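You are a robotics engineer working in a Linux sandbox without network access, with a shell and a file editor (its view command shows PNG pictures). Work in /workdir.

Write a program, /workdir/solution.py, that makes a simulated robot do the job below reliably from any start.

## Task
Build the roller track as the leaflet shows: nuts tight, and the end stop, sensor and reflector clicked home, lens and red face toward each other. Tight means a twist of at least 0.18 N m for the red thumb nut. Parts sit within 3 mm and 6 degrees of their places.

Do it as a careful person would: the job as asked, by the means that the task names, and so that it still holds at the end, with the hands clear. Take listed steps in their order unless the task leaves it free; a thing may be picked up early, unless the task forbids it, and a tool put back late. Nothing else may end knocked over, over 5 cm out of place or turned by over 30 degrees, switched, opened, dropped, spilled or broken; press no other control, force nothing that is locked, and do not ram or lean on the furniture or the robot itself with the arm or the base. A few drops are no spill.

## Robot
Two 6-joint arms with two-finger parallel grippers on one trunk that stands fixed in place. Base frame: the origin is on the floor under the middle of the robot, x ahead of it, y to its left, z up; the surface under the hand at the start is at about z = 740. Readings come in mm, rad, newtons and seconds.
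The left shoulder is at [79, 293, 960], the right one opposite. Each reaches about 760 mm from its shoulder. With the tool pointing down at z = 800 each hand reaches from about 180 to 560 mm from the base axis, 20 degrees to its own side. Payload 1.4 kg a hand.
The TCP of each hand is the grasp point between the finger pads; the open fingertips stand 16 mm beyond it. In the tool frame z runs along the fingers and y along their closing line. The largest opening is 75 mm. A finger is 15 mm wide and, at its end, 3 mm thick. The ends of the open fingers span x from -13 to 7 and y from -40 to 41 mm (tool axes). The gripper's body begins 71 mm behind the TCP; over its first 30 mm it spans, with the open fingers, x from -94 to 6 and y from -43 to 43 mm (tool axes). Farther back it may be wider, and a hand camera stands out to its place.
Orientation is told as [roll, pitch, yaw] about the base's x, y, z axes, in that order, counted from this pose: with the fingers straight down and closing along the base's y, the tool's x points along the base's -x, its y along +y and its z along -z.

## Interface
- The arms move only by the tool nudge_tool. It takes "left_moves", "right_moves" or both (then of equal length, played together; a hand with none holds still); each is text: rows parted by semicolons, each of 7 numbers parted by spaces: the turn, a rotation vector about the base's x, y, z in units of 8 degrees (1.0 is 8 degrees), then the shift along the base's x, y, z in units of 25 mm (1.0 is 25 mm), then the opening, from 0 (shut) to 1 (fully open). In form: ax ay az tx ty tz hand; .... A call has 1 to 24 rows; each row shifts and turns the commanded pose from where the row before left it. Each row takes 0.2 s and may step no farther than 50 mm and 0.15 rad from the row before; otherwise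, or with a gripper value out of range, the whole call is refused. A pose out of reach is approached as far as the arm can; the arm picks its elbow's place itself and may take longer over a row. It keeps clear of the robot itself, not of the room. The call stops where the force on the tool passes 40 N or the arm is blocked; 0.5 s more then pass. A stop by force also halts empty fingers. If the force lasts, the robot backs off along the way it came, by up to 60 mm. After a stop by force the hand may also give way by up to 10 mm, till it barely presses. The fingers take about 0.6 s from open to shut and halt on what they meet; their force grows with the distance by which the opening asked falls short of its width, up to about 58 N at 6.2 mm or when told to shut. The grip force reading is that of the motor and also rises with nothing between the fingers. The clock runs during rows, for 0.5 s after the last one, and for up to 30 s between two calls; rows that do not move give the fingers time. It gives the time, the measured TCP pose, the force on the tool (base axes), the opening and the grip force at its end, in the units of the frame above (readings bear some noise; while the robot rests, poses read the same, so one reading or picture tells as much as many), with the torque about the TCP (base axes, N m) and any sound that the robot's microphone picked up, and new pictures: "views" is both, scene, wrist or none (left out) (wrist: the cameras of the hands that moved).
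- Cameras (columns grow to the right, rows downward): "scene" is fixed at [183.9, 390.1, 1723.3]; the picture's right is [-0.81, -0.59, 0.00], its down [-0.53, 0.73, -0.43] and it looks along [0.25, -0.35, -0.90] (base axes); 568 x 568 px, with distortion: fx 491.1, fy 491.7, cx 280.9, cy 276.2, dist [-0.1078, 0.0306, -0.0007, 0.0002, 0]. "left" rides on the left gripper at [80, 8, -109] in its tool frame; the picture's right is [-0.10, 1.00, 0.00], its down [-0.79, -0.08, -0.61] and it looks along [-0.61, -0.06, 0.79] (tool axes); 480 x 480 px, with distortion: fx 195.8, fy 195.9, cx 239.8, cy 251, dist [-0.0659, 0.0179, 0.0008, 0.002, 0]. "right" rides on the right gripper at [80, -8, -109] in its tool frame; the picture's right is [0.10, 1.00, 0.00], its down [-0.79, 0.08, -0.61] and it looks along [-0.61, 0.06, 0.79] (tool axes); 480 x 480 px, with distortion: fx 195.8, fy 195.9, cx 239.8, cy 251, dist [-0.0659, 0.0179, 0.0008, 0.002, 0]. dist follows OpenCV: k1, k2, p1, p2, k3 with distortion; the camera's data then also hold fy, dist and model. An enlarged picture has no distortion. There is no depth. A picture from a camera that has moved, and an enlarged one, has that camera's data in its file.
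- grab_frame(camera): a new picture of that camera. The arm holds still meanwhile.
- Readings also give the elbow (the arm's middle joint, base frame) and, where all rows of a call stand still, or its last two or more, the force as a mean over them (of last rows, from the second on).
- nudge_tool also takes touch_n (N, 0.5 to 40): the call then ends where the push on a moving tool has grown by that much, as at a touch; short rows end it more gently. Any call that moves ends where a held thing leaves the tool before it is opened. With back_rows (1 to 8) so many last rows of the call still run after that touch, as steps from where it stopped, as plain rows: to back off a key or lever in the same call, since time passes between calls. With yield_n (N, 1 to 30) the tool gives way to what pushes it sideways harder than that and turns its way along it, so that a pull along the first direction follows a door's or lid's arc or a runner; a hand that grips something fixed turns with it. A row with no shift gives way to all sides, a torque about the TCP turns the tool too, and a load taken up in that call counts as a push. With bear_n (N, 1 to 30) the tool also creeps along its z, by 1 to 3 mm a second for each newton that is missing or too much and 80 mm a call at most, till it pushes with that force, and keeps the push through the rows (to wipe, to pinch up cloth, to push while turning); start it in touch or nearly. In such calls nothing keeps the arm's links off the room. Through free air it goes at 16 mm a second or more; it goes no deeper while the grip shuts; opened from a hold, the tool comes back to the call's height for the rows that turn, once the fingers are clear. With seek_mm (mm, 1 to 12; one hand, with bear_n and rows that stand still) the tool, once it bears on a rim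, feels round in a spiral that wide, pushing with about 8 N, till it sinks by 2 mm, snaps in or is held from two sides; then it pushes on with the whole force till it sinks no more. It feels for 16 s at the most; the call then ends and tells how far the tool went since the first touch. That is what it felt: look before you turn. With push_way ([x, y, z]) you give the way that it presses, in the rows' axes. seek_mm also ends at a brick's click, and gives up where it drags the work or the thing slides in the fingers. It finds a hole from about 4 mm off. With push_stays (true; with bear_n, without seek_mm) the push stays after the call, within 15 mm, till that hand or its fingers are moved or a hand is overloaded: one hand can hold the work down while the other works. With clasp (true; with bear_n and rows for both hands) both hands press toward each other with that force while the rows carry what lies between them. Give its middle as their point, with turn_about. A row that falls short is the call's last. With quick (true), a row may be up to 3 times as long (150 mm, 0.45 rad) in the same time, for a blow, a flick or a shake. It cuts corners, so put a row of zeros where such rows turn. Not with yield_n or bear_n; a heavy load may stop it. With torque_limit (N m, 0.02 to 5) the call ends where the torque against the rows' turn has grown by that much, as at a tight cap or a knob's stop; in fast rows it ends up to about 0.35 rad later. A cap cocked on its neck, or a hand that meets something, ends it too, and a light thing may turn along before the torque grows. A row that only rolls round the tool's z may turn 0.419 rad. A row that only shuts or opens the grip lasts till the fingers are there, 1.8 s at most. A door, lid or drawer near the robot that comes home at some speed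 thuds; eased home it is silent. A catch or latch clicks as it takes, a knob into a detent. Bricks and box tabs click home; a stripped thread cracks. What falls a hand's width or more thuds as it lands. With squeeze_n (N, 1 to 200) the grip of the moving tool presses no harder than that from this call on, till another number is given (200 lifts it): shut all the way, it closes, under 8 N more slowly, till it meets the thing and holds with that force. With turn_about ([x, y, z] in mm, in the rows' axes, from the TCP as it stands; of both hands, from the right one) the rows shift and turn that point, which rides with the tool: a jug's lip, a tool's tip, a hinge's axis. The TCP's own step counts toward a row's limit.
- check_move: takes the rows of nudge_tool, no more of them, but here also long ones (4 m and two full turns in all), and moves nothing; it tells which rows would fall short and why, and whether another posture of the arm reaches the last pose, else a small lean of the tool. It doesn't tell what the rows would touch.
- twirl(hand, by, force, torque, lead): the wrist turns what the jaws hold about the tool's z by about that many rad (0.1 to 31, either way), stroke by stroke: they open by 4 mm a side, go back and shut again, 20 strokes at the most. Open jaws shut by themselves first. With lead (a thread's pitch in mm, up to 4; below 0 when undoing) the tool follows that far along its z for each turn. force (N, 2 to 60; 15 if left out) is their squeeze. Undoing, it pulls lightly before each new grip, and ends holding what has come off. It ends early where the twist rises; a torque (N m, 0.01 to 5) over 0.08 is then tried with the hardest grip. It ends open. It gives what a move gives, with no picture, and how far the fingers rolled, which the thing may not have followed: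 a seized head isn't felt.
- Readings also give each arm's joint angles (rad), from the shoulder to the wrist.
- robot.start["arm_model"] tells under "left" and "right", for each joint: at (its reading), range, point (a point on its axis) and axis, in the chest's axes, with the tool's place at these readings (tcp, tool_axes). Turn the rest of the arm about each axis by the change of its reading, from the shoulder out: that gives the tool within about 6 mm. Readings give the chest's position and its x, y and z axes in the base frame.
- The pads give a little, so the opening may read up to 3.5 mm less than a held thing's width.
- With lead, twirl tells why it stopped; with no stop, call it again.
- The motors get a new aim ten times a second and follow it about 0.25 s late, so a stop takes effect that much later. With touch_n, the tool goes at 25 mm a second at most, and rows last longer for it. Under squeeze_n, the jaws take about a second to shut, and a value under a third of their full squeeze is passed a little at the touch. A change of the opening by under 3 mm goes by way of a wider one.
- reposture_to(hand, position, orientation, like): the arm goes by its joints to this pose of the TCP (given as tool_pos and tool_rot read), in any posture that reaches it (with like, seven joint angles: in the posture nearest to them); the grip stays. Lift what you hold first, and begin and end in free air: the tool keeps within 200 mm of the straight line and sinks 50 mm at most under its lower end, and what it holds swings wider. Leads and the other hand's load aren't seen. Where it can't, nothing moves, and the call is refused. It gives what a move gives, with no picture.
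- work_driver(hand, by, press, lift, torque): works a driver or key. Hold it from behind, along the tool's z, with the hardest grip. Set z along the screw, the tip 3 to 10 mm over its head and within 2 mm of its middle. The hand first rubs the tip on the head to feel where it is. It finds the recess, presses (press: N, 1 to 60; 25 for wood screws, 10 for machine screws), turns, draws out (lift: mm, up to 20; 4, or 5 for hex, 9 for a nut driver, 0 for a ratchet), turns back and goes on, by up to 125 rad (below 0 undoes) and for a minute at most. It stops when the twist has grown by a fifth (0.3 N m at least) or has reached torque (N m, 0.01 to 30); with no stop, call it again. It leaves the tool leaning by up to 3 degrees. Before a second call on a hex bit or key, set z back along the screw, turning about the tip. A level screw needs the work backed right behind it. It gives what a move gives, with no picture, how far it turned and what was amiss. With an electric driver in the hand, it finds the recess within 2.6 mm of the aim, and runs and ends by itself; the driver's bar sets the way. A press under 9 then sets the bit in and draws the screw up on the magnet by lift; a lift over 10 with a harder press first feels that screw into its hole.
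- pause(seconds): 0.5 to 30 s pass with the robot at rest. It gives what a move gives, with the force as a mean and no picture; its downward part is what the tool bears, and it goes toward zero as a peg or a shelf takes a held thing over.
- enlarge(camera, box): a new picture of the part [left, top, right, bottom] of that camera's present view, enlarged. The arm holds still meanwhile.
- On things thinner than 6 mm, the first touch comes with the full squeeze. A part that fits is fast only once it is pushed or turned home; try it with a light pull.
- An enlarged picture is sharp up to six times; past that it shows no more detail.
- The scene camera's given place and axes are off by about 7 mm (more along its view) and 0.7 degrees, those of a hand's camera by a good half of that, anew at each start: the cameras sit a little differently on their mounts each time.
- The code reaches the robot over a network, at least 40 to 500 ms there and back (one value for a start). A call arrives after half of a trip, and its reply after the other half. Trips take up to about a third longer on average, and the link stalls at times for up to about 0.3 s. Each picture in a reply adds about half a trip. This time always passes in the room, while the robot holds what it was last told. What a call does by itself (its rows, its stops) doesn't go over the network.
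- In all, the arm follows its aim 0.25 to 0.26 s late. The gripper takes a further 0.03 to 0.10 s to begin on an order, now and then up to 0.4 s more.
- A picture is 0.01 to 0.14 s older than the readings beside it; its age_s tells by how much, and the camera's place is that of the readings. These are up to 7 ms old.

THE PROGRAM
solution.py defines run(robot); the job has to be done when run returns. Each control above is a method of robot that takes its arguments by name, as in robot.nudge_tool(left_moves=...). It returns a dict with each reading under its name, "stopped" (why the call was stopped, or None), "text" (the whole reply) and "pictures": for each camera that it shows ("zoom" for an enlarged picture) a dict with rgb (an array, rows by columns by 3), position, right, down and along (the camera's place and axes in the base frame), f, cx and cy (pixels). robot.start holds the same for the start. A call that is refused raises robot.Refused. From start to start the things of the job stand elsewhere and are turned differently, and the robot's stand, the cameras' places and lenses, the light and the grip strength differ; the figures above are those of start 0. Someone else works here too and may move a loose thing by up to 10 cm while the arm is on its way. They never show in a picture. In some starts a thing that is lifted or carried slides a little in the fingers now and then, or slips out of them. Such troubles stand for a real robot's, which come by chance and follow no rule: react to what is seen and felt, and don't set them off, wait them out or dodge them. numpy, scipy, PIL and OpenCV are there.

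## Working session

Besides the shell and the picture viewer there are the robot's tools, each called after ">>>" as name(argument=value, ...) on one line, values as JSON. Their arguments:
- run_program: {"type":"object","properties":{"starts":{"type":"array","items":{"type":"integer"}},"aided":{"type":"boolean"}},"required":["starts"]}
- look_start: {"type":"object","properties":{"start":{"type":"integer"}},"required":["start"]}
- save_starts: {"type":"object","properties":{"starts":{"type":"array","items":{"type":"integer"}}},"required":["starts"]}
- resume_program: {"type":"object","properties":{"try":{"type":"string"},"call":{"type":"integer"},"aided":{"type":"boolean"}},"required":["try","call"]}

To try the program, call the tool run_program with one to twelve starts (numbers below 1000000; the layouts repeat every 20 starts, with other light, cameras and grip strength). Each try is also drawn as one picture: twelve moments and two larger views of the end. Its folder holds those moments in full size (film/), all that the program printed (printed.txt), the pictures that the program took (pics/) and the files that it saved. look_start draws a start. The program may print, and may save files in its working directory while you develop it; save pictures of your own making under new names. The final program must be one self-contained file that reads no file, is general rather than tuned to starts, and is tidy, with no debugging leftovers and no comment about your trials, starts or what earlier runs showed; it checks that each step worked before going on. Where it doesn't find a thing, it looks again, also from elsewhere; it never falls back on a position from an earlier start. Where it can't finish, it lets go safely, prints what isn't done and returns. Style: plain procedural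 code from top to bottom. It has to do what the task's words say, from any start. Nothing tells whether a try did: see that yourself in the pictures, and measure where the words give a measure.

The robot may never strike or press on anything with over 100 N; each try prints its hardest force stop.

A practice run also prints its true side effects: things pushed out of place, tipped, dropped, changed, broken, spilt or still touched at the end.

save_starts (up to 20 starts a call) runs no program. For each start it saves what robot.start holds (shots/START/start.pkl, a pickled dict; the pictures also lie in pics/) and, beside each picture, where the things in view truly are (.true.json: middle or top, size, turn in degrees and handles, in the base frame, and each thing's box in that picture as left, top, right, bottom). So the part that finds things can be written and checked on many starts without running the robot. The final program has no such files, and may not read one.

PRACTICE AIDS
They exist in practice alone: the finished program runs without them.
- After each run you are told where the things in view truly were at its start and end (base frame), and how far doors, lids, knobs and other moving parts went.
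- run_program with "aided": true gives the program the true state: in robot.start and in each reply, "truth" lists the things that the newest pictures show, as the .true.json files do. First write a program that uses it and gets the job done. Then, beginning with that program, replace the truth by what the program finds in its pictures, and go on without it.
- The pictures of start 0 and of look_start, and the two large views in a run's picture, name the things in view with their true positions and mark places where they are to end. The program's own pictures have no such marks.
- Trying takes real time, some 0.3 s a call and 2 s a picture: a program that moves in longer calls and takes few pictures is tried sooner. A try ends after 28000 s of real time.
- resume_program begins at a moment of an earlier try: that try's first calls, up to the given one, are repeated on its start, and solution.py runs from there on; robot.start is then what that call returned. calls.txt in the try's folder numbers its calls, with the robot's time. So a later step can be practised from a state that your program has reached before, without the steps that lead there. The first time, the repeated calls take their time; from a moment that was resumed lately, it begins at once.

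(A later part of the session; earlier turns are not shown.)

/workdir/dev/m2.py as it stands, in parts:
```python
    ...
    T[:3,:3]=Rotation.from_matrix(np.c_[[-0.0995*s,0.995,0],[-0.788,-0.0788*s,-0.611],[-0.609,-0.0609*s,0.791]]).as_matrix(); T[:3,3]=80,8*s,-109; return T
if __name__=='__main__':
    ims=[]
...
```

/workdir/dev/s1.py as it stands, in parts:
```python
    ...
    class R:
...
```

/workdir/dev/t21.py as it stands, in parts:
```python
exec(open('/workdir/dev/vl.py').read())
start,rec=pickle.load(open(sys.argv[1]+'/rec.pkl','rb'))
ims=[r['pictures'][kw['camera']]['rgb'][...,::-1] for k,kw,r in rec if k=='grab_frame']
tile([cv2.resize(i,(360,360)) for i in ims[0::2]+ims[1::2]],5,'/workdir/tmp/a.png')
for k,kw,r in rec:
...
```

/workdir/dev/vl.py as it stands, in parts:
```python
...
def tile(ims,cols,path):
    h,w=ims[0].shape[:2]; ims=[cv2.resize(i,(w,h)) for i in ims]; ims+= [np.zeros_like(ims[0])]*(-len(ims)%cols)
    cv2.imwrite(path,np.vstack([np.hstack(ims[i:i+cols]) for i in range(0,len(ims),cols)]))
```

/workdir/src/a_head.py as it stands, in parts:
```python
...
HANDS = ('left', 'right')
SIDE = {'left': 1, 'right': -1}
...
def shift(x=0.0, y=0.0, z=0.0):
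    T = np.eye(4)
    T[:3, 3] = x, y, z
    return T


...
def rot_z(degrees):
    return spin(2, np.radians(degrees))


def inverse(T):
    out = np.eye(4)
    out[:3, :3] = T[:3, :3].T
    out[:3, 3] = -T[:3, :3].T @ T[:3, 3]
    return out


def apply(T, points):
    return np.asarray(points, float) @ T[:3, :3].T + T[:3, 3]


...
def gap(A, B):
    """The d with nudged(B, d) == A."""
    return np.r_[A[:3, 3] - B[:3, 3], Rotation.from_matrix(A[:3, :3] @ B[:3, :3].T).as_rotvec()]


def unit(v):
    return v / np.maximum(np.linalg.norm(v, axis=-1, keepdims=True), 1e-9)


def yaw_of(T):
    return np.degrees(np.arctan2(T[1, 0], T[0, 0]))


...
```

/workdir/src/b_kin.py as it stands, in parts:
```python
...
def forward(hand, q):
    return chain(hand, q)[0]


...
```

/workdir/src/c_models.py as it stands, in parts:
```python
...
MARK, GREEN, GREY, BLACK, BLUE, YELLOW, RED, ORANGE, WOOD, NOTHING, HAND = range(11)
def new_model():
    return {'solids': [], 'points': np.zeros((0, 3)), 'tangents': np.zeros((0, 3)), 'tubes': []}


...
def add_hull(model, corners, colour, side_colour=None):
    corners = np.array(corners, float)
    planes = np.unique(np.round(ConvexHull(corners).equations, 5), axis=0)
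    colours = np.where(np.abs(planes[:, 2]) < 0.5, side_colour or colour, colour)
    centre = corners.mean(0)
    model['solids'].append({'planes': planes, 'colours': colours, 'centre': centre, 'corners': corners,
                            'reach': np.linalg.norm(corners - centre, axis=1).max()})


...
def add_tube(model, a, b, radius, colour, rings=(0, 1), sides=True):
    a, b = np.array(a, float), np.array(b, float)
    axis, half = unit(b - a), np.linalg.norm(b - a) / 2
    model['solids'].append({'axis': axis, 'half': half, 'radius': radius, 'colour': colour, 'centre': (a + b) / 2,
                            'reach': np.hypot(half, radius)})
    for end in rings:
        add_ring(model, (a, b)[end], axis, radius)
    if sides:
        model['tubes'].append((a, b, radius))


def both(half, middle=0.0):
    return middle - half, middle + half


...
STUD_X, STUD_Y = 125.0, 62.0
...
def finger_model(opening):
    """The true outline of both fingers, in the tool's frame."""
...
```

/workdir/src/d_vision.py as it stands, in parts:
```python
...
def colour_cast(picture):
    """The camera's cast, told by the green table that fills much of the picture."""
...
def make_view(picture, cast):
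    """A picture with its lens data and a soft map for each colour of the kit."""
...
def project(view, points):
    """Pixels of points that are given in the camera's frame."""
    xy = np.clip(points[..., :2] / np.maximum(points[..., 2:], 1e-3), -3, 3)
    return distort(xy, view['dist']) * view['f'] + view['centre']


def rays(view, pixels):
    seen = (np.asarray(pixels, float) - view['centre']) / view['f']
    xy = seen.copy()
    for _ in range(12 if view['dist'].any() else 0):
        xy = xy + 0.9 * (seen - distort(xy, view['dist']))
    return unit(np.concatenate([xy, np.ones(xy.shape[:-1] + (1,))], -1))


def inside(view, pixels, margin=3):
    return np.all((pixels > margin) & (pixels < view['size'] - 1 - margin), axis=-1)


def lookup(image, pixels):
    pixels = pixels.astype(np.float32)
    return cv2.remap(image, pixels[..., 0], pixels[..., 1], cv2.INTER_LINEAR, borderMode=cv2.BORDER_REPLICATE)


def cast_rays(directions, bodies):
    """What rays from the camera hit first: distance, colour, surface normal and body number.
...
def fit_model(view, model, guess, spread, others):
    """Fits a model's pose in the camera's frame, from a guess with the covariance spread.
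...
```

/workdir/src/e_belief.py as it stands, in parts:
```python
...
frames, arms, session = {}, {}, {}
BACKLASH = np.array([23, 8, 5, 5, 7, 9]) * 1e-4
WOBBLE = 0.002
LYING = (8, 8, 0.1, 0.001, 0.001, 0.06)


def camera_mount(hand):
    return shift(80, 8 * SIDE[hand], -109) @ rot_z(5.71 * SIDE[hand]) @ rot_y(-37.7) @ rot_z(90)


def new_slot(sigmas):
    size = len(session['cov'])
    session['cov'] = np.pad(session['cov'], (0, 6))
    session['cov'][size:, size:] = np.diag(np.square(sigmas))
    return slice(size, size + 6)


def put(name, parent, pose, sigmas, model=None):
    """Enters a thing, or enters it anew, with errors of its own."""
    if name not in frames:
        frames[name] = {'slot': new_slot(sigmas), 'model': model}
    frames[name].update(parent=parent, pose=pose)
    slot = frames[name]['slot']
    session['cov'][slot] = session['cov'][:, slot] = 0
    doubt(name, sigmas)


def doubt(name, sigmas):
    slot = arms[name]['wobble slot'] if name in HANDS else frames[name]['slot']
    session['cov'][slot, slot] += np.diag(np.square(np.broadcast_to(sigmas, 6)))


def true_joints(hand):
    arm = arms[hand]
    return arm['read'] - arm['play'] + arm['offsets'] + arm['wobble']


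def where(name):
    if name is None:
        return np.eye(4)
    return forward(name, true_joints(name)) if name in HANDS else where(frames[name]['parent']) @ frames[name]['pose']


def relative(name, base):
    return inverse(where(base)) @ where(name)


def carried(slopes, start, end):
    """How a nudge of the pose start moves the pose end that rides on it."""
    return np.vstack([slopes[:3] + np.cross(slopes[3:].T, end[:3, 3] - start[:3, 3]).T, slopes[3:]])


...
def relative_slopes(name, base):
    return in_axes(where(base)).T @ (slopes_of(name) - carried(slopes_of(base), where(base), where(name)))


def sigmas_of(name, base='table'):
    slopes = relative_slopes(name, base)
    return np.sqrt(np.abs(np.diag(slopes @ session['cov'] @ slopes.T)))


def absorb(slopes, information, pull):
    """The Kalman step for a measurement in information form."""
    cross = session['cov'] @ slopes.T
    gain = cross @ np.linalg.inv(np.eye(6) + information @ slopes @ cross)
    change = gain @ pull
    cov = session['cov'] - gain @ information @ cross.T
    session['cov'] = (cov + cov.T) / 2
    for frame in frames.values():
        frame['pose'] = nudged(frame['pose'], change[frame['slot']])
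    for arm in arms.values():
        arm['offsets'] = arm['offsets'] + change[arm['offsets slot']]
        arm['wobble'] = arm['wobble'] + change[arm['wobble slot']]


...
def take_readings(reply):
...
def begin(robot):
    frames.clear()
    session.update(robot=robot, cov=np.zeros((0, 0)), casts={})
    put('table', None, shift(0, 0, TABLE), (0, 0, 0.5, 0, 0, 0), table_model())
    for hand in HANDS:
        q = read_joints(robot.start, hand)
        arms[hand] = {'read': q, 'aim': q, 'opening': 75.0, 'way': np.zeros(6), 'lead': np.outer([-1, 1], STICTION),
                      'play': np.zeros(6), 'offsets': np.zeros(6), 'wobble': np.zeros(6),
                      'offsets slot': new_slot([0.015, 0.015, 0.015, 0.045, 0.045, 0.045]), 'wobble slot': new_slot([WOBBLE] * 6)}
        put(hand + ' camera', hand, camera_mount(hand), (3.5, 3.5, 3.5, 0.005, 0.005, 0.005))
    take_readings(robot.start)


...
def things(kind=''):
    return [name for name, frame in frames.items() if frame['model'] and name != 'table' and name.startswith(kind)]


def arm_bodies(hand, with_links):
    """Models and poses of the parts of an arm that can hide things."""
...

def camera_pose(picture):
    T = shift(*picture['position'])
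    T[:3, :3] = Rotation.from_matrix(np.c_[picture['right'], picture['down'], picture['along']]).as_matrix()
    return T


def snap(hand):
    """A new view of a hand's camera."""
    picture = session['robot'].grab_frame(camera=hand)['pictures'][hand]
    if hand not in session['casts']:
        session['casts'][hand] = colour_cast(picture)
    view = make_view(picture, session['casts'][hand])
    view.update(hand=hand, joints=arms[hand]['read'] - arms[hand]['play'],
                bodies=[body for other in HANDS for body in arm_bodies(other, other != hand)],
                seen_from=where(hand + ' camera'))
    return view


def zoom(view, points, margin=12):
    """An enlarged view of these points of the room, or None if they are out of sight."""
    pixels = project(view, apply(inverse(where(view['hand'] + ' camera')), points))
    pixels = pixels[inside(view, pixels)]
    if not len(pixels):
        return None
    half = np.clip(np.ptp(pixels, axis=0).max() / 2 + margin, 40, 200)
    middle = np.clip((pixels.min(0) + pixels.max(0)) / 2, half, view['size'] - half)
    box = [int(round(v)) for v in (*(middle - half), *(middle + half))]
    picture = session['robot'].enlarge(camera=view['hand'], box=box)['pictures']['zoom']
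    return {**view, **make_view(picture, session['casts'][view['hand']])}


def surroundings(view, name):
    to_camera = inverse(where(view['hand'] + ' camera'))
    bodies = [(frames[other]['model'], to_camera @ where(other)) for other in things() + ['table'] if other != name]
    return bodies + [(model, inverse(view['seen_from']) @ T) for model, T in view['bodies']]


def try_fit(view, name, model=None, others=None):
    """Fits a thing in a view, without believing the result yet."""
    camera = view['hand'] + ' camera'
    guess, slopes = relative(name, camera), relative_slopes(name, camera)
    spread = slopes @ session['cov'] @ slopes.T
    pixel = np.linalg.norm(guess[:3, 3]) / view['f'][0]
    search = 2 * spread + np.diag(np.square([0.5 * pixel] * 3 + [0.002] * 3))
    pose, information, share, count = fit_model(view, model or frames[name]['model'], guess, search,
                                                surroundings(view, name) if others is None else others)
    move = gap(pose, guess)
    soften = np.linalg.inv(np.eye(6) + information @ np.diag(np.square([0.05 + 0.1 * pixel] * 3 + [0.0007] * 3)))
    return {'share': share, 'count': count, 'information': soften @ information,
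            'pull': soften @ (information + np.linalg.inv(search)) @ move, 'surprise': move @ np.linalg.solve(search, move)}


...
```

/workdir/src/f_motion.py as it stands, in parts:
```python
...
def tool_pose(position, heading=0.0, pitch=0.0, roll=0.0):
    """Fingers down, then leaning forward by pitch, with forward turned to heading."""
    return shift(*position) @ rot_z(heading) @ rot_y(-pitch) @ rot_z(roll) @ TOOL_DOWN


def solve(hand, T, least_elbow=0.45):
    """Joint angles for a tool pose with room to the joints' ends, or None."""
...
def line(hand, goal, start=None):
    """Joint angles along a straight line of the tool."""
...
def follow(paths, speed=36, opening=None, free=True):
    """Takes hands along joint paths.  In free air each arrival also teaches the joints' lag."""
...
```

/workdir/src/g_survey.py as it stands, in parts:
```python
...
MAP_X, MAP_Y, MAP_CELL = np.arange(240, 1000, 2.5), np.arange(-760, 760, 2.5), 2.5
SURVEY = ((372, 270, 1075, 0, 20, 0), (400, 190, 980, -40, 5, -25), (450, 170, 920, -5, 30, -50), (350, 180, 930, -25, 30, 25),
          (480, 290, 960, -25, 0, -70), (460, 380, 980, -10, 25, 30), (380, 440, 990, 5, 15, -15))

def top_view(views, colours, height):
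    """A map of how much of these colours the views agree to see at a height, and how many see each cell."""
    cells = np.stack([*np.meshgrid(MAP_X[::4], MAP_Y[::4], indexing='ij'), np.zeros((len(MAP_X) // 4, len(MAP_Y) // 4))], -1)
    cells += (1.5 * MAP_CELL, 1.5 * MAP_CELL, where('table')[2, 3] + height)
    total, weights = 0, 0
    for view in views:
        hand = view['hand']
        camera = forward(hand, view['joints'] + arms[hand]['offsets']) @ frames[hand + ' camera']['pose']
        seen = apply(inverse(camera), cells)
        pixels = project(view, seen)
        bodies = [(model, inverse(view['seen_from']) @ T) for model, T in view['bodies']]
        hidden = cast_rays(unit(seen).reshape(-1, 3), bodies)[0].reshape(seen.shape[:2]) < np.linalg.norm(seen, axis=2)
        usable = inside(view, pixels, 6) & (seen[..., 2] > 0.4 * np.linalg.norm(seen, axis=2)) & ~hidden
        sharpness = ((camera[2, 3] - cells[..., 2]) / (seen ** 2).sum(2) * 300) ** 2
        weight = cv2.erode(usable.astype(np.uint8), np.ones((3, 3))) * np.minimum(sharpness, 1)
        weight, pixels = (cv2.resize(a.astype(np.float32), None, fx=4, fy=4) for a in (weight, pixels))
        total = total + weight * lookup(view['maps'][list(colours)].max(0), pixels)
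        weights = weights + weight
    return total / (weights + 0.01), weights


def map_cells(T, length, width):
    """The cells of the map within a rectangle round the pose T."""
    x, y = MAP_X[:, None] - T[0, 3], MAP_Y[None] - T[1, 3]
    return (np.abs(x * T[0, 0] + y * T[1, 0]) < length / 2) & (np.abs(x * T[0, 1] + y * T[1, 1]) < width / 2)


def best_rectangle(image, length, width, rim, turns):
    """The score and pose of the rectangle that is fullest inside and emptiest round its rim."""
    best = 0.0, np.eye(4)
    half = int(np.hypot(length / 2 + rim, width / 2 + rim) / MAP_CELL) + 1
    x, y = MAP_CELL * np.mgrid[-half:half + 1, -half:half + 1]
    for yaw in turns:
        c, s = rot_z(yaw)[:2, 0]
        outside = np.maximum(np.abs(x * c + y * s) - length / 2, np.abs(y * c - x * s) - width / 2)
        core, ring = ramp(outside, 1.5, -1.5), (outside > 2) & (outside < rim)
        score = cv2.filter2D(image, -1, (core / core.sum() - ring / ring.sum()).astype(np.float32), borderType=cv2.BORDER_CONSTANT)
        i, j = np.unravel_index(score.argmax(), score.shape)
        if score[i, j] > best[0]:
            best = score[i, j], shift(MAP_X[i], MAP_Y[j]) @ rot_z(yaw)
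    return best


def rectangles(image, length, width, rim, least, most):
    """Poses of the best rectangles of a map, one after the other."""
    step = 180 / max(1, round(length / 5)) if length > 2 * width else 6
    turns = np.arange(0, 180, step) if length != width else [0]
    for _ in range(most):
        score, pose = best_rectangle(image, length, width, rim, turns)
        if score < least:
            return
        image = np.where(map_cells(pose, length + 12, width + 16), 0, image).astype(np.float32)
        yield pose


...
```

```bash
cd /workdir && python3 - <<'EOF'
import re
s=open('src/e_belief.py').read()
s=s.replace('''def absorb(slopes''','''def tie(name, parent, source=None):
    """Lets a frame ride on a parent, from where it (or source) is now and with the errors of that."""
    slopes, slot = relative_slopes(source or name, parent), frames[name]['slot']
    cross = slopes @ session['cov']
    own = cross @ slopes.T
    frames[name].update(pose=relative(source or name, parent), parent=parent)
    session['cov'][slot], session['cov'][:, slot] = cross, cross.T
    session['cov'][slot, slot] = own


def absorb(slopes''')
s=s.replace('''        frames[name] = {'slot': new_slot(sigmas), 'model': model}
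    frames[name].update(parent=parent, pose=pose)''','''        frames[name] = {'slot': new_slot(sigmas), 'model': None}
    frames[name].update(parent=parent, pose=pose, model=model or frames[name]['model'])''')
s=s.replace("casts={})","casts={}, views=0)")
a=s.index('def camera_pose(picture)'); 
s=s[:a]+'''def snap(hand):
    """A new view of a hand's camera; the place it was taken from becomes a frame of its own."""
    picture = session['robot'].grab_frame(camera=hand)['pictures'][hand]
    if hand not in session['casts']:
        session['casts'][hand] = colour_cast(picture)
    view = make_view(picture, session['casts'][hand])
    session['views'] += 1
    frame = f"view {session['views'] % VIEWS_KEPT}"
    put(frame, None, np.eye(4), np.zeros(6))
    tie(frame, None, hand + ' camera')
    to_camera = inverse(where(frame))
    view.update(hand=hand, frame=frame,
                bodies=[(model, to_camera @ T) for other in HANDS for model, T in arm_bodies(other, other != hand)])
    return view


def pixels_of(view, name, points):
    """Where a view shows points of a frame; those behind the camera are left out."""
    seen = apply(relative(name, view['frame']), points)
    return project(view, seen[seen[:, 2] > 0.3 * np.linalg.norm(seen, axis=1)])


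def zoom(view, name, points, margin=12):
    """An enlarged view of these points of a frame, or None if they are out of sight."""
    pixels = pixels_of(view, name, points)
    pixels = pixels[inside(view, pixels)]
    if not len(pixels):
        return None
    half = np.clip(np.ptp(pixels, axis=0).max() / 2 + margin, 40, 200)
    middle = np.clip((pixels.min(0) + pixels.max(0)) / 2, half, view['size'] - half)
    box = [int(round(v)) for v in (*(middle - half), *(middle + half))]
    picture = session['robot'].enlarge(camera=view['hand'], box=box)['pictures']['zoom']
    return {**view, **make_view(picture, session['casts'][view['hand']])}


def surroundings(view, name):
    to_camera = inverse(where(view['frame']))
    return [(frames[other]['model'], to_camera @ where(other)) for other in things() + ['table'] if other != name] + view['bodies']


def try_fit(view, name, model=None, others=None):
    """Fits a thing in a view, without believing the result yet."""
    guess, slopes = relative(name, view['frame']), relative_slopes(name, view['frame'])
    spread = slopes @ session['cov'] @ slopes.T
    pixel = np.linalg.norm(guess[:3, 3]) / view['f'][0]
    search = 2 * spread + np.diag(np.square([0.5 * pixel] * 3 + [0.002] * 3))
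    pose, information, share, count = fit_model(view, model or frames[name]['model'], guess, search,
                                                surroundings(view, name) if others is None else others)
    move = gap(pose, guess)
    soften = np.linalg.inv(np.eye(6) + information @ np.diag(np.square([0.05 + 0.1 * pixel] * 3 + [0.0007] * 3)))
    return {'share': share, 'count': count, 'information': soften @ information,
            'pull': soften @ (information + np.linalg.inv(search)) @ move, 'surprise': move @ np.linalg.solve(search, move)}


def measure(view, name, least=0.6):
    """Fits a thing in a view and takes the result over.  None: not in sight; False: not where expected."""
    if view is None:
        return None
    fit = try_fit(view, name)
    note('fit', view, name, fit)
    if fit['count'] < 10:
        return None
    if fit['share'] < least:
        return False
    if fit['surprise'] > 20:
        doubt(view['frame'], np.sqrt(fit['surprise'] / 10) * np.array([1, 1, 1, 0.002, 0.002, 0.002]))
    absorb(relative_slopes(name, view['frame']), fit['information'], fit['pull'])
    return True


def measure_fingers(view):
    """Ties the camera to the fingers that it sees."""
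    hand = view['hand']
    fit = try_fit(view, hand, finger_model(arms[hand]['width']), [])
    if fit['share'] > 0.7:
        absorb(relative_slopes(hand, view['frame']), fit['information'], fit['pull'])


'''
s=s.replace("WOBBLE = 0.002\n","WOBBLE = 0.002\nVIEWS_KEPT = 16\n")
open('src/e_belief.py','w').write(s)

s=open('src/g_survey.py').read()
a=s.index('def top_view'); b=s.index('def map_cells'); c=s.index('def rectangles')
s=s[:a]+'''# For each kind: its model, the colours and the height of its top, that top's size, and the turns to try.
KINDS = {'plate': (plate_model, (GREY,), 12, (339, 215), (0, 180)),
         'holder': (holder_model, (WOOD,), 6, (190, 70), (0, 180)),
         'cradle': (cradle_model, (WOOD, ORANGE, GREY), 20, (256, 124), (0,)),
         'rail': (rail_model, (BLUE,), 22, (280, 18), (0,)),
         'strip': (strip_model, (YELLOW,), 8, (280, 17), (0,)),
         'nut': (nut_model, (RED,), 10, (24, 24), (0,)),
         'sensor': (sensor_model, (YELLOW,), 66, (22, 22), (0, 30, 60))}


def kind_of(name):
    return name.split()[0]


def free_pixels(view, name):
    """A mask of the pixels that show neither an arm nor another known thing of the same colours."""
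    if 'unhidden' not in view:
        grid = np.stack(np.meshgrid(*(np.arange(2, size, 5) for size in view['size'])), -1)
        hidden = cast_rays(rays(view, grid).reshape(-1, 2 + 1), view['bodies'])[3].reshape(grid.shape[:2]) >= 0
        view['unhidden'] = cv2.resize(1 - cv2.dilate(hidden.astype(np.uint8), np.ones((3, 3))), tuple(view['size'].tolist()))
    mask = view['unhidden'].copy()
    for other in things():
        if other != name and frames[other]['model']['colours'] & set(KINDS[kind_of(name)][1]):
            pixels = pixels_of(view, other, frames[other]['model']['points'][::3])
            if len(pixels):
                outline = cv2.convexHull(np.round(pixels).astype(np.int32))
                cv2.fillConvexPoly(mask, outline, 0)
                cv2.polylines(mask, [outline], True, 0, 5)
    return mask.astype(np.float32)


def top_view(views, name):
    """A map of how much the views agree on the colours of a thing at the height of its top."""
    colours, height = KINDS[kind_of(name)][1:3]
    cells = np.stack([*np.meshgrid(MAP_X[::4], MAP_Y[::4], indexing='ij'), np.zeros((len(MAP_X) // 4, len(MAP_Y) // 4))], -1)
    cells += (1.5 * MAP_CELL, 1.5 * MAP_CELL, where('table')[2, 3] + height)
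    total, weights = 0, 0
    for view in views:
        camera = where(view['frame'])
        seen = apply(inverse(camera), cells)
        pixels = project(view, seen)
        usable = inside(view, pixels, 2) & (seen[..., 2] > 0.4 * np.linalg.norm(seen, axis=2))
        sharpness = ((camera[2, 3] - cells[..., 2]) / (seen ** 2).sum(2) * 300) ** 2
        weight = cv2.erode(usable.astype(np.uint8), np.ones((3, 3))) * np.minimum(sharpness, 0.6)
        weight, pixels = (cv2.resize(a.astype(np.float32), None, fx=4, fy=4) for a in (weight, pixels))
        weight = weight * lookup(free_pixels(view, name), pixels)
        total = total + weight * lookup(view['maps'][list(colours)].max(0), pixels)
        weights = weights + weight
    return total / (weights + 0.02)


'''+s[b:c]+'''def best_views(views, name, count):
    """Those views that show a thing largest."""
    points, sizes = frames[name]['model']['points'][::5], []
    for view in views:
        pixels = pixels_of(view, name, points)
        pixels = pixels[inside(view, pixels)]
        shown = lookup(view['unhidden'], pixels[None]).sum() / len(points) if len(pixels) else 0
        sizes.append(shown ** 2 / np.linalg.norm(relative(name, view['frame'])[:3, 3]))
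    return [views[k] for k in np.argsort(sizes)[::-1][:count] if sizes[k] > 0]


def agreement(views, name):
    """How much of a thing's outline its best views confirm."""
    fits = [try_fit(view, name) for view in best_views(views, name, 3)]
    return sum(fit['share'] * fit['count'] for fit in fits) / (5 + sum(fit['count'] for fit in fits))


def find(name, views, near=None):
    """Looks for a thing on the table, anywhere or near a place, and measures it in the views."""
    make_model, _, _, (length, width), turns = KINDS[kind_of(name)]
    image, model = top_view(views, name), make_model()
    if near is not None:
        image *= map_cells(near, length + 260, length + 260)
    note('map', name, image)
    for _ in range(3):
        score, pose = best_rectangle(image, length, width, 8 + width / 6)
        if score < 0.15:
            break
        scores = []
        for turn in turns:
            put(name, 'table', pose @ rot_z(turn), LYING, model)
            scores.append(agreement(views, name))
        note('candidate', name, score, pose, scores)
        if max(scores) > 0.5:
            put(name, 'table', pose @ rot_z(turns[np.argmax(scores)]), LYING)
            for view in best_views(views, name, 14 if name == 'plate' else 6):
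                measure(view, name)
            return True
        image *= ~map_cells(pose, length, width + 10)
    if name in frames:
        frames[name]['model'] = None
    return False


def survey():
    views = []
    for x, y, z, heading, pitch, roll in SURVEY:
        goals = {hand: tool_pose((x, y * s, z), heading * s, pitch, roll * s) for hand, s in SIDE.items()}
        follow({hand: [solve(hand, goals[hand])] for hand in HANDS})
        for hand in HANDS:
            views.append(snap(hand))
            if len(views) <= 4:
                measure_fingers(views[-1])
    return views


'''
s=s.replace("def best_rectangle(image, length, width, rim, turns):","def best_rectangle(image, length, width, rim):")
s=s.replace("    for yaw in turns:\n        c, s","    for yaw in np.arange(0, 180, 3 if length > 5 * width else 6 if length > width else 180):\n        c, s")
s=s.replace("reshape(-1, 2 + 1)","reshape(-1, 3)")
open('src/g_survey.py','w').write(s)

s=open('src/c_models.py').read()
s=s.replace("'tubes': []}","'tubes': [], 'colours': set()}")
s=s.replace("    centre = corners.mean(0)\n","    centre = corners.mean(0)\n    model['colours'].add(colour)\n")
s=s.replace("    axis, half = unit(b - a), np.linalg.norm(b - a) / 2\n","    axis, half = unit(b - a), np.linalg.norm(b - a) / 2\n    model['colours'].add(colour)\n")
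open('src/c_models.py','w').write(s)
EOF
cat > dev/rp.py <<'EOF'
# replay of the survey recordings
exec(open('/workdir/dev/vl.py').read())
import json,time
def recdir(n): return glob.glob(f'/workdir/runs/01[012]_start{n}')[0]
class Replay:
    def __init__(s,path):
        s.start,s.rec=pickle.load(open(path+'/rec.pkl','rb')); s.i=0
    def __getattr__(s,k):
        def f(**kw):
            kk,_,r=s.rec[s.i]; s.i+=1; assert kk==k,(kk,k); return r
        return f
def truth(n):
    out={}
    for f in glob.glob(f'/workdir/shots/{n}/pics/*.true.json'):
        for t in json.load(open(f))['things']: out[(t['name'],)+tuple(t['centre'])]=t
    return list(out.values())
def replay_survey(n):
    r=Replay(recdir(n)); begin(r); views=[]
    for k in range(7):
        take_readings(r.nudge_tool())
        for hand in HANDS:
            views.append(snap(hand))
            if len(views)<=4: measure_fingers(views[-1])
    return views
EOF
cat > dev/t22.py <<'EOF'
exec(open('/workdir/dev/rp.py').read())
maps=[]
def note(kind,*a):
    if kind=='fit' and V: print('   ',a[0]['hand'],a[0]['frame'],a[1],'share %.2f n %d surprise %.1f'%(a[2]['share'],a[2]['count'],a[2]['surprise']))
    if kind=='candidate': print('cand',a[0],'%.2f'%a[1],a[2][:2,3],round(yaw_of(a[2])),np.array(a[3]))
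    if kind=='map': maps.append(cv2.cvtColor((np.clip(a[1],0,1)*255).astype(np.uint8)[::-1,::-1],cv2.COLOR_GRAY2BGR))
V=len(sys.argv)>2
n=int(sys.argv[1]); t=time.time()
views=replay_survey(n); print(time.time()-t)
for name in ['plate','holder','cradle','rail 1','rail 2','strip 1','strip 2','sensor','nut 1','nut 2','nut 3','nut 4']:
    ok=find(name,views)
    if ok: print(name,where(name)[:3,3],round(yaw_of(where(name)),1),sigmas_of(name)[:3],round(time.time()-t,1))
for h in HANDS: print(np.degrees(arms[h]['offsets']),gap(frames[h+' camera']['pose'],camera_mount(h)))
tile(maps,3,'/workdir/tmp/a.png')
EOF
python3 dev/t22.py 0 v | head -90
```

```text
0.36937713623046875
cand plate 0.73 [540. -70.] 96 [0.73 0.97]
    right view 6 plate share 1.00 n 209 surprise 5.1
    right view 4 plate share 0.97 n 145 surprise 2.2
    left view 7 plate share 0.95 n 151 surprise 2.9
    right view 2 plate share 0.98 n 136 surprise 2.5
    left view 1 plate share 0.95 n 135 surprise 0.7
    right view 8 plate share 0.93 n 149 surprise 1.6
    right view 10 plate share 0.92 n 109 surprise 3.1
    left view 3 plate share 0.98 n 59 surprise 1.7
    left view 13 plate share 0.91 n 79 surprise 1.1
    right view 12 plate share 0.99 n 156 surprise 6.1
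    right view 14 plate share 0.92 n 114 surprise 6.0
    left view 5 plate share 0.97 n 93 surprise 2.8
    left view 9 plate share 1.00 n 26 surprise 0.1
    left view 11 plate share 0.94 n 63 surprise 0.3
plate [521.77 -89.75 739.88] -91.4 [0.87 1.56 0.1 ] 1.5
cand holder 0.87 [ 407.5 -395. ] 90 [0.86 0.86]
    right view 12 holder share 0.90 n 110 surprise 3.6
    right view 14 holder share 0.90 n 72 surprise 0.3
    right view 2 holder share 0.82 n 67 surprise 0.6
    right view 10 holder share 0.85 n 93 surprise 3.5
    right view 8 holder share 0.86 n 76 surprise 0.4
    right view 4 holder share 1.00 n 66 surprise 3.5
holder [ 406.24 -396.53  739.79] 89.7 [1.08 1.23 0.1 ] 2.0
cand cradle 0.81 [445. 290.] 90 [0.74]
    left view 7 cradle share 0.68 n 38 surprise 1.5
    left view 9 cradle share 0.87 n 76 surprise 7.8
    left view 13 cradle share 0.68 n 28 surprise 4.8
    left view 1 cradle share 0.70 n 30 surprise 2.1
    left view 3 cradle share 0.96 n 48 surprise 14.2
    left view 11 cradle share 0.98 n 43 surprise 8.7
cradle [444.15 288.74 739.54] 91.0 [1.02 1.17 0.1 ] 2.4
cand rail 1 0.38 [577.5 250. ] 90 [0.96]
    left view 5 rail 1 share 0.98 n 132 surprise 0.3
    left view 11 rail 1 share 0.98 n 99 surprise 5.0
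    left view 3 rail 1 share 0.95 n 93 surprise 1.3
    left view 1 rail 1 share 1.00 n 56 surprise 6.2
    right view 8 rail 1 share 0.96 n 54 surprise 0.8
    left view 9 rail 1 share 0.99 n 81 surprise 1.5
rail 1 [573.05 249.75 739.46] 88.8 [0.94 1.36 0.1 ] 3.2
cand rail 2 0.37 [692.5 210. ] 87 [0.96]
    left view 9 rail 2 share 0.97 n 100 surprise 0.4
    left view 11 rail 2 share 0.97 n 76 surprise 0.4
    left view 5 rail 2 share 1.00 n 61 surprise 1.6
    left view 3 rail 2 share 0.99 n 94 surprise 0.3
    left view 1 rail 2 share 1.00 n 52 surprise 1.6
    right view 2 rail 2 share 0.98 n 53 surprise 0.5
rail 2 [685.68 209.86 739.37] 86.7 [0.89 1.52 0.1 ] 4.0
cand strip 1 0.76 [ 562.5 -450. ] 87 [0.69]
    right view 12 strip 1 share 0.95 n 76 surprise 0.1
    right view 2 strip 1 share 0.52 n 56 surprise 0.7
    right view 14 strip 1 share 0.62 n 56 surprise 0.1
    left view 7 strip 1 share 0.74 n 39 surprise 0.1
    right view 8 strip 1 share 0.71 n 28 surprise 1.0
    right view 10 strip 1 share 0.54 n 80 surprise 1.2
strip 1 [ 564.01 -449.27  739.37] 87.8 [1.16 1.35 0.1 ] 4.7
cand strip 2 0.75 [ 610.  -452.5] 93 [0.55]
    right view 2 strip 2 share 0.55 n 51 surprise 0.8
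    left view 7 strip 2 share 0.82 n 28 surprise 0.2
    right view 12 strip 2 share 0.94 n 47 surprise 0.5
    right view 14 strip 2 share 0.54 n 41 surprise 0.1
    right view 10 strip 2 share 0.78 n 80 surprise 1.1
    right view 6 strip 2 share 0.95 n 57 surprise 1.1
strip 2 [ 611.4  -454.28  739.39] 93.7 [1.16 1.36 0.1 ] 5.3
cand sensor 0.81 [ 490. -365.] 0 [0.51 0.65 0.39]
    right view 10 sensor share 0.56 n 18 surprise 1.6
    right view 12 sensor share 0.96 n 23 surprise 0.8
    right view 4 sensor share 0.53 n 38 surprise 0.2
    right view 14 sensor share 0.79 n 14 surprise 0.9
    right view 2 sensor share 0.81 n 16 surprise 0.3
    right view 8 sensor share 0.71 n 17 surprise 0.3
sensor [ 491.42 -365.87  739.39] 24.7 [1.   1.11 0.1 ] 5.7
cand nut 1 0.83 [ 405. -585.] 0 [0.86]
    right view 12 nut 1 share 0.94 n 18 surprise 0.0
    right view 14 nut 1 share 0.86 n 14 surprise 0.7
    right view 2 nut 1 share 1.00 n 12 surprise 0.3
    left view 5 nut 1 share 0.00 n 0 surprise 0.0
nut 1 [ 403.31 -585.22  739.37] 0.0 [1.29 1.05 0.1 ] 5.8
cand nut 2 0.82 [ 305. -310.] 0 [0.87]
    right view 8 nut 2 share 0.89 n 27 surprise 0.1
    right view 4 nut 2 share 0.95 n 19 surprise 1.2
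    right view 14 nut 2 share 0.94 n 17 surprise 0.6
    right view 10 nut 2 share 0.93 n 14 surprise 0.7
    right view 2 nut 2 share 1.00 n 16 surprise 0.1
    left view 5 nut 2 share 0.80 n 10 surprise 0.1
nut 2 [ 306.34 -308.65  739.37] -0.0 [0.82 0.84 0.1 ] 6.0
cand nut 3 0.80 [ 697.5 -320. ] 0 [0.89]
    right view 10 nut 3 share 1.00 n 20 surprise 0.1
    right view 6 nut 3 share 1.00 n 13 surprise 0.2
```

```bash
cd /workdir && cat > dev/t23.py <<'EOF'
exec(open('/workdir/dev/rp.py').read())
NAMES={'rail':'notched rail','strip':'guide strip','nut':'red thumb nut'}
out={}
for n in map(int,sys.argv[1:]):
    t=time.time(); views=replay_survey(n); A=[];B=[];miss=[]
    for name in ['plate','holder','cradle','rail 1','rail 2','strip 1','strip 2','sensor','nut 1','nut 2','nut 3','nut 4']:
        if not find(name,views): miss.append(name); continue
        k=kind_of(name)
        if k in NAMES:
            c=np.array([x['centre'][:2] for x in truth(n) if x['name']==NAMES[k]]); p=where(name)[:2,3]
            j=np.linalg.norm(c-p,axis=1).argmin(); A.append(p);B.append(c[j])
    A=np.array(A);B=np.array(B); a=A-A.mean(0);b=B-B.mean(0)
    ang=np.arctan2((a[:,0]*b[:,1]-a[:,1]*b[:,0]).sum(),(a*b).sum()); R=rot_z(np.degrees(ang))[:2,:2]
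    res=a@R.T-b
    print(n,'miss',miss,'rot %.2f'%np.degrees(ang),'t',B.mean(0)-R@A.mean(0),'res',np.round(np.linalg.norm(res,axis=1),1),'scale %.4f'%np.sqrt((b*b).sum()/(a*a).sum()),'tz %.1f'%where('table')[2,3],'%.0fs'%(time.time()-t))
    print('    ',*[np.round(np.degrees(arms[h]['offsets']),1) for h in HANDS])
    out[n]={k:where(k) for k in things()}
    pickle.dump(out[n],open(f'/workdir/tmp/layout{n}.pkl','wb'))
EOF
(python3 dev/t23.py 0 1 2 3 4 5 6 7 8 9 > tmp/o1.txt &  python3 dev/t23.py 10 11 12 13 14 15 16 17 18 19 > tmp/o2.txt; wait; cat tmp/o1.txt tmp/o2.txt)
```

```text
0 miss [] rot 1.52 t [ 9.78 -1.4 ] res [0.5 1.5 0.8 0.3 0.9 1.2 1.4 1.1] scale 1.0007 tz 739.3 7s
     [ 1.3 -0.2 -0.1  0.4  0.3  4. ] [-2.  -0.3  0.8  3.7 -0.4  4.6]
1 miss [] rot 1.20 t [15.64  1.35] res [1.2 1.3 0.3 0.3 0.7 0.7 0.9 1.2] scale 1.0019 tz 740.2 7s
     [ 0.8 -0.4  0.4  2.4 -1.   1.3] [-1.4 -0.4  1.1  4.6  0.7  2.6]
2 miss [] rot -1.27 t [-2.13  1.9 ] res [1.8 1.9 0.8 0.4 1.3 1.2 1.2 0.6] scale 1.0029 tz 739.1 7s
     [-1.5  0.   0.4  0.6 -1.5 -3.6] [ 1.  -0.9  0.5 -2.3 -0.5  0.3]
3 miss [] rot -0.75 t [-5.34  0.82] res [1.3 1.5 0.3 0.4 0.7 0.5 0.8 1. ] scale 1.0024 tz 739.4 6s
     [ 0.3  0.  -0.5  0.3  2.3  0.5] [ 0.6 -0.2 -0.4 -1.5 -0.7 -1.4]
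4 miss [] rot 0.45 t [6.95 0.06] res [0.9 0.6 0.6 0.6 0.3 0.4 0.4 0.7] scale 1.0010 tz 739.9 6s
     [ 1.2 -0.4  0.4  0.7  1.7  0.7] [-0.4 -0.2  0.3  2.3  0.8  2. ]
5 miss [] rot -1.66 t [10.83  1.44] res [1.1 1.9 0.2 0.8 0.6 0.9 1.1 0.3] scale 1.0017 tz 740.2 6s
     [-0.9  0.5 -0.4  5.1  1.5 -0.4] [ 1.8 -0.1 -0.3  1.2  0.4  2. ]
6 miss [] rot 0.51 t [1.35 0.38] res [0.4 1.9 0.2 0.7 0.8 0.2 0.3 0.4] scale 1.0018 tz 739.7 6s
     [ 1.  -0.1 -0.3  0.2  1.2  2.1] [-0.4 -0.  -0.   1.4  0.8  1.4]
7 miss [] rot 0.47 t [10.74  3.62] res [ 1.1  3.1  5.5 23.4  4.4  3.9  5.1  5.8] scale 1.0000 tz 739.9 6s
     [ 0.7  0.5 -0.7  3.1 -0.8 -0.8] [ 0.5  0.3  0.3  4.1  2.9 -0.7]
8 miss [] rot 1.23 t [ 4.51 -3.67] res [2.2 1.6 1.  1.  0.4 1.3 0.4 0.8] scale 1.0032 tz 739.6 7s
     [ 1.5 -0.3  0.  -0.2  1.5  0.5] [-0.9 -0.4  0.7  2.3  0.1  1. ]
9 miss [] rot -0.41 t [5.8  1.71] res [1.3 1.9 0.4 0.6 1.  0.6 1.3 0.6] scale 1.0025 tz 739.7 6s
     [-0.2  0.1 -0.3  2.3  0.5  2.1] [ 0.8 -0.6  0.7  0.6  1.1  0.8]
10 miss [] rot 0.60 t [-1.49  0.65] res [1.6 1.1 1.  0.9 0.6 1.2 1.3 1.4] scale 1.0018 tz 739.8 7s
     [ 0.2 -0.4 -0.2 -0.7 -1.2  1. ] [-0.8 -0.3  0.1  0.8 -0.1  0.4]
11 miss [] rot 0.04 t [-3.24  4.27] res [0.6 2.1 0.4 0.4 0.6 0.6 0.9 1.1] scale 1.0022 tz 739.2 7s
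     [ 0.2  0.2 -0.6 -0.3 -0.7  2.5] [-0.  -0.5  0.1 -0.4  1.7  2.5]
12 miss [] rot -0.26 t [ 7.04 -0.23] res [1.3 1.4 0.2 0.4 0.8 0.3 0.8 0.5] scale 1.0020 tz 740.1 7s
     [-0.2  0.1 -0.   2.2  0.1 -0.7] [ 0.   0.  -0.1  1.9 -0.5  1. ]
13 miss [] rot 0.38 t [ 7.61 -0.7 ] res [1.9 1.6 0.2 0.5 1.2 1.  1.1 0.5] scale 1.0026 tz 739.7 6s
     [ 0.4  0.  -0.1  1.6 -0.   0.1] [-0.1 -0.   0.2  2.4  0.2 -0.1]
14 miss [] rot 0.78 t [-6.47  2.2 ] res [0.9 1.  0.3 0.5 1.  0.9 0.3 0.2] scale 1.0019 tz 739.6 6s
     [ 1.3 -0.2 -0.4 -2.   0.6  2.3] [-0.9 -0.2 -0.1 -0.1 -0.4 -4.5]
15 miss [] rot -0.74 t [-1.42  3.31] res [1.4 1.5 0.4 0.5 0.4 0.5 1.2 0.9] scale 1.0021 tz 739.3 6s
     [-0.3  0.2 -0.2  0.7 -0.3 -2.3] [ 0.3 -0.6  0.3 -1.2 -0.6 -1.5]
16 miss [] rot -2.06 t [-7.1   2.41] res [1.3 1.9 0.3 0.9 0.9 1.2 0.5 1.1] scale 1.0024 tz 739.4 6s
     [-2.1 -0.1  0.1  1.  -0.6 -2. ] [ 2.2 -0.8  0.  -3.8  0.3  1.5]
17 miss [] rot 0.89 t [ 4.2  -1.54] res [0.8 0.5 0.2 0.9 0.4 1.4 0.5 0.6] scale 1.0006 tz 739.5 6s
     [ 0.6 -1.   1.  -0.8  0.   4.9] [-2.1 -0.4  0.6  1.9 -2.8  2.5]
18 miss [] rot 0.14 t [7.19 3.9 ] res [1.9 1.9 0.1 0.7 0.2 0.5 1.2 1.4] scale 1.0029 tz 739.8 6s
     [-0.1  0.  -0.2  1.7 -1.   3.8] [-0.1  0.2 -0.4  2.5  0.5 -2.8]
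19 miss [] rot -0.41 t [9.84 3.34] res [1.6 1.8 1.7 0.9 0.9 0.6 0.8 0.5] scale 1.0025 tz 739.5 6s
     [-0.3  0.2 -0.1  3.  -0.8  1.4] [ 0.4 -0.4  0.5  1.7  0.9 -0.1]
```

```bash
cd /workdir && cat > dev/t24.py <<'EOF'
exec(open('/workdir/dev/rp.py').read())
NAMES={'rail':'notched rail','strip':'guide strip','nut':'red thumb nut'}
_begin=begin
SB=eval(sys.argv[1])
def begin(robot):
    frames.clear()
    _begin(robot)
    for h in HANDS: put(h+' base',None,shift(60,300*SIDE[h],960),SB)
def B(h): return where(h+' base')@inverse(shift(60,300*SIDE[h],960)) if h+' base' in frames else np.eye(4)
def where(name):
    if name is None: return np.eye(4)
    return B(name)@forward(name, true_joints(name)) if name in HANDS else where(frames[name]['parent']) @ frames[name]['pose']
_so=slopes_of
def slopes_of(name):
    s=_so(name)
    if name in HANDS: s=s+carried(_so(name+' base'),where(name+' base'),where(name))
    return s
S=[]
def note(kind,*a):
    if kind=='fit' and a[2]['share']>0.6: S.append(a[2]['surprise'])
for n in map(int,sys.argv[2:]):
    t=time.time(); views=replay_survey(n); A=[];Bb=[];miss=[]; S.clear()
    for name in ['plate','holder','cradle','rail 1','rail 2','strip 1','strip 2','sensor','nut 1','nut 2','nut 3','nut 4']:
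        if not find(name,views): miss.append(name); continue
        k=kind_of(name)
        if k in NAMES:
            c=np.array([x['centre'][:2] for x in truth(n) if x['name']==NAMES[k]]); p=where(name)[:2,3]
            j=np.linalg.norm(c-p,axis=1).argmin(); A.append(p);Bb.append(c[j])
    A=np.array(A);Bb=np.array(Bb); a=A-A.mean(0);b=Bb-Bb.mean(0)
    ang=np.arctan2((a[:,0]*b[:,1]-a[:,1]*b[:,0]).sum(),(a*b).sum()); R=rot_z(np.degrees(ang))[:2,:2]
    res=a@R.T-b
    print(n,'surprise %.2f'%np.mean(S),'res %.2f'%np.linalg.norm(res,axis=1).mean(),'scale %.4f'%np.sqrt((b*b).sum()/(a*a).sum()),'tz %.1f'%where('table')[2,3],gap(where('left base'),shift(60,300,960))[:3],gap(where('right base'),shift(60,-300,960))[:3])
EOF
(python3 dev/t24.py "(0,0,0,0,0,0)" 0 2 8 16 18 > tmp/o1.txt &  python3 dev/t24.py "(3,3,3,0,0,0)" 0 2 8 16 18 > tmp/o2.txt; wait; cat tmp/o1.txt tmp/o2.txt); python3 - <<'EOF'
import pickle,numpy as np
for n in (0,2,8,16):
    s=pickle.load(open(f'/workdir/shots/{n}/start.pkl','rb'))
    print(n,s.get('chest position'),[ (s['arm_model'][h]['joints'][0]['point'] if isinstance(s['arm_model'][h],dict) and 'joints' in s['arm_model'][h] else list(s['arm_model'][h])[:5]) for h in ('left','right')])
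EOF
```

```text
0 surprise 1.82 res 0.95 scale 1.0007 tz 739.3 [0. 0. 0.] [0. 0. 0.]
2 surprise 3.51 res 1.14 scale 1.0029 tz 739.1 [0. 0. 0.] [0. 0. 0.]
8 surprise 1.53 res 1.09 scale 1.0032 tz 739.6 [0. 0. 0.] [0. 0. 0.]
16 surprise 2.90 res 1.01 scale 1.0024 tz 739.4 [0. 0. 0.] [0. 0. 0.]
18 surprise 1.17 res 1.00 scale 1.0029 tz 739.8 [0. 0. 0.] [0. 0. 0.]
0 surprise 1.79 res 0.71 scale 1.0000 tz 739.8 [-2.51  2.49  4.18] [ 4.73 -0.03  1.74]
2 surprise 3.34 res 0.94 scale 1.0015 tz 739.8 [ 2.97 -1.12  2.92] [-5.95  0.93  5.14]
8 surprise 0.92 res 1.03 scale 1.0030 tz 739.9 [-3.88 -0.6   1.84] [3.63 1.5  1.57]
16 surprise 2.55 res 1.00 scale 1.0023 tz 739.8 [ 3.08 -1.67  0.94] [-5.59 -0.13  4.85]
18 surprise 1.18 res 0.94 scale 1.0027 tz 739.9 [-0.56 -2.94  1.09] [0.26 2.28 2.01]
0 [0.0, -0.0, 959.8] [['at', 'range', 'point', 'axis', 'slides'], ['at', 'range', 'point', 'axis', 'slides']]
2 [-0.1, 0.1, 959.8] [['at', 'range', 'point', 'axis', 'slides'], ['at', 'range', 'point', 'axis', 'slides']]
8 [-0.0, -0.0, 959.9] [['at', 'range', 'point', 'axis', 'slides'], ['at', 'range', 'point', 'axis', 'slides']]
16 [0.1, -0.0, 960.1] [['at', 'range', 'point', 'axis', 'slides'], ['at', 'range', 'point', 'axis', 'slides']]
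```

```bash
cd /workdir && sed -i "s/put('table', None, shift(0, 0, TABLE), (0, 0, 0.5, 0, 0, 0)/put('table', None, shift(0, 0, TABLE - 1), (0, 0, 3, 0, 0, 0)/" src/e_belief.py && cat > dev/t25.py <<'EOF'
exec(open('/workdir/dev/rp.py').read())
COL={'plate':(160,160,160),'holder':(60,110,160),'cradle':(60,110,160),'rail':(255,0,0),'strip':(0,200,220),'nut':(0,0,255),'sensor':(255,0,255)}
def draw(lay,title,S=0.34):
    im=np.full((int(640*S),int(1340*S),3),255,np.uint8)
    P=lambda p:(int((670-p[1])*S),int((900-p[0])*S))
    for s in (-1,1):
        for r in (486,600,700): cv2.circle(im,P((60,300*s)),int(r*S),(200,230,200),1)
    cv2.line(im,P((300,700)),P((300,-700)),(0,120,0),1); cv2.line(im,P((260,0)),P((900,0)),(220,220,220),1)
    for k,T in lay.items():
        l,w=KINDS[kind_of(k)][3]
        cv2.fillConvexPoly(im,np.array([P(p) for p in apply(T,[(-l/2,-w/2,0),(l/2,-w/2,0),(l/2,w/2,0),(-l/2,w/2,0)])]),COL[kind_of(k)])
        if k=='plate':
            for x in both(STUD_X):
                for y in both(STUD_Y): cv2.circle(im,P(apply(T,(x,y,0))),2,(0,0,0),-1)
            cv2.circle(im,P(apply(T,(156,0,0))),4,(0,0,0),-1)
    cv2.putText(im,title,(3,14),0,.5,(0,0,0),1); im[-1]=0; im[:,-1]=0
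    return im
if __name__=='__main__':
    ims=[]
    for n in range(20):
        lay=pickle.load(open(f'/workdir/tmp/layout{n}.pkl','rb')); ims.append(draw(lay,f"{n} {lay['plate'][0,3]:.0f},{lay['plate'][1,3]:.0f},{yaw_of(lay['plate']):.0f}"))
    tile(ims,4,'/workdir/tmp/a.png')
EOF
python3 dev/t25.py
```

```text
(no output)
```

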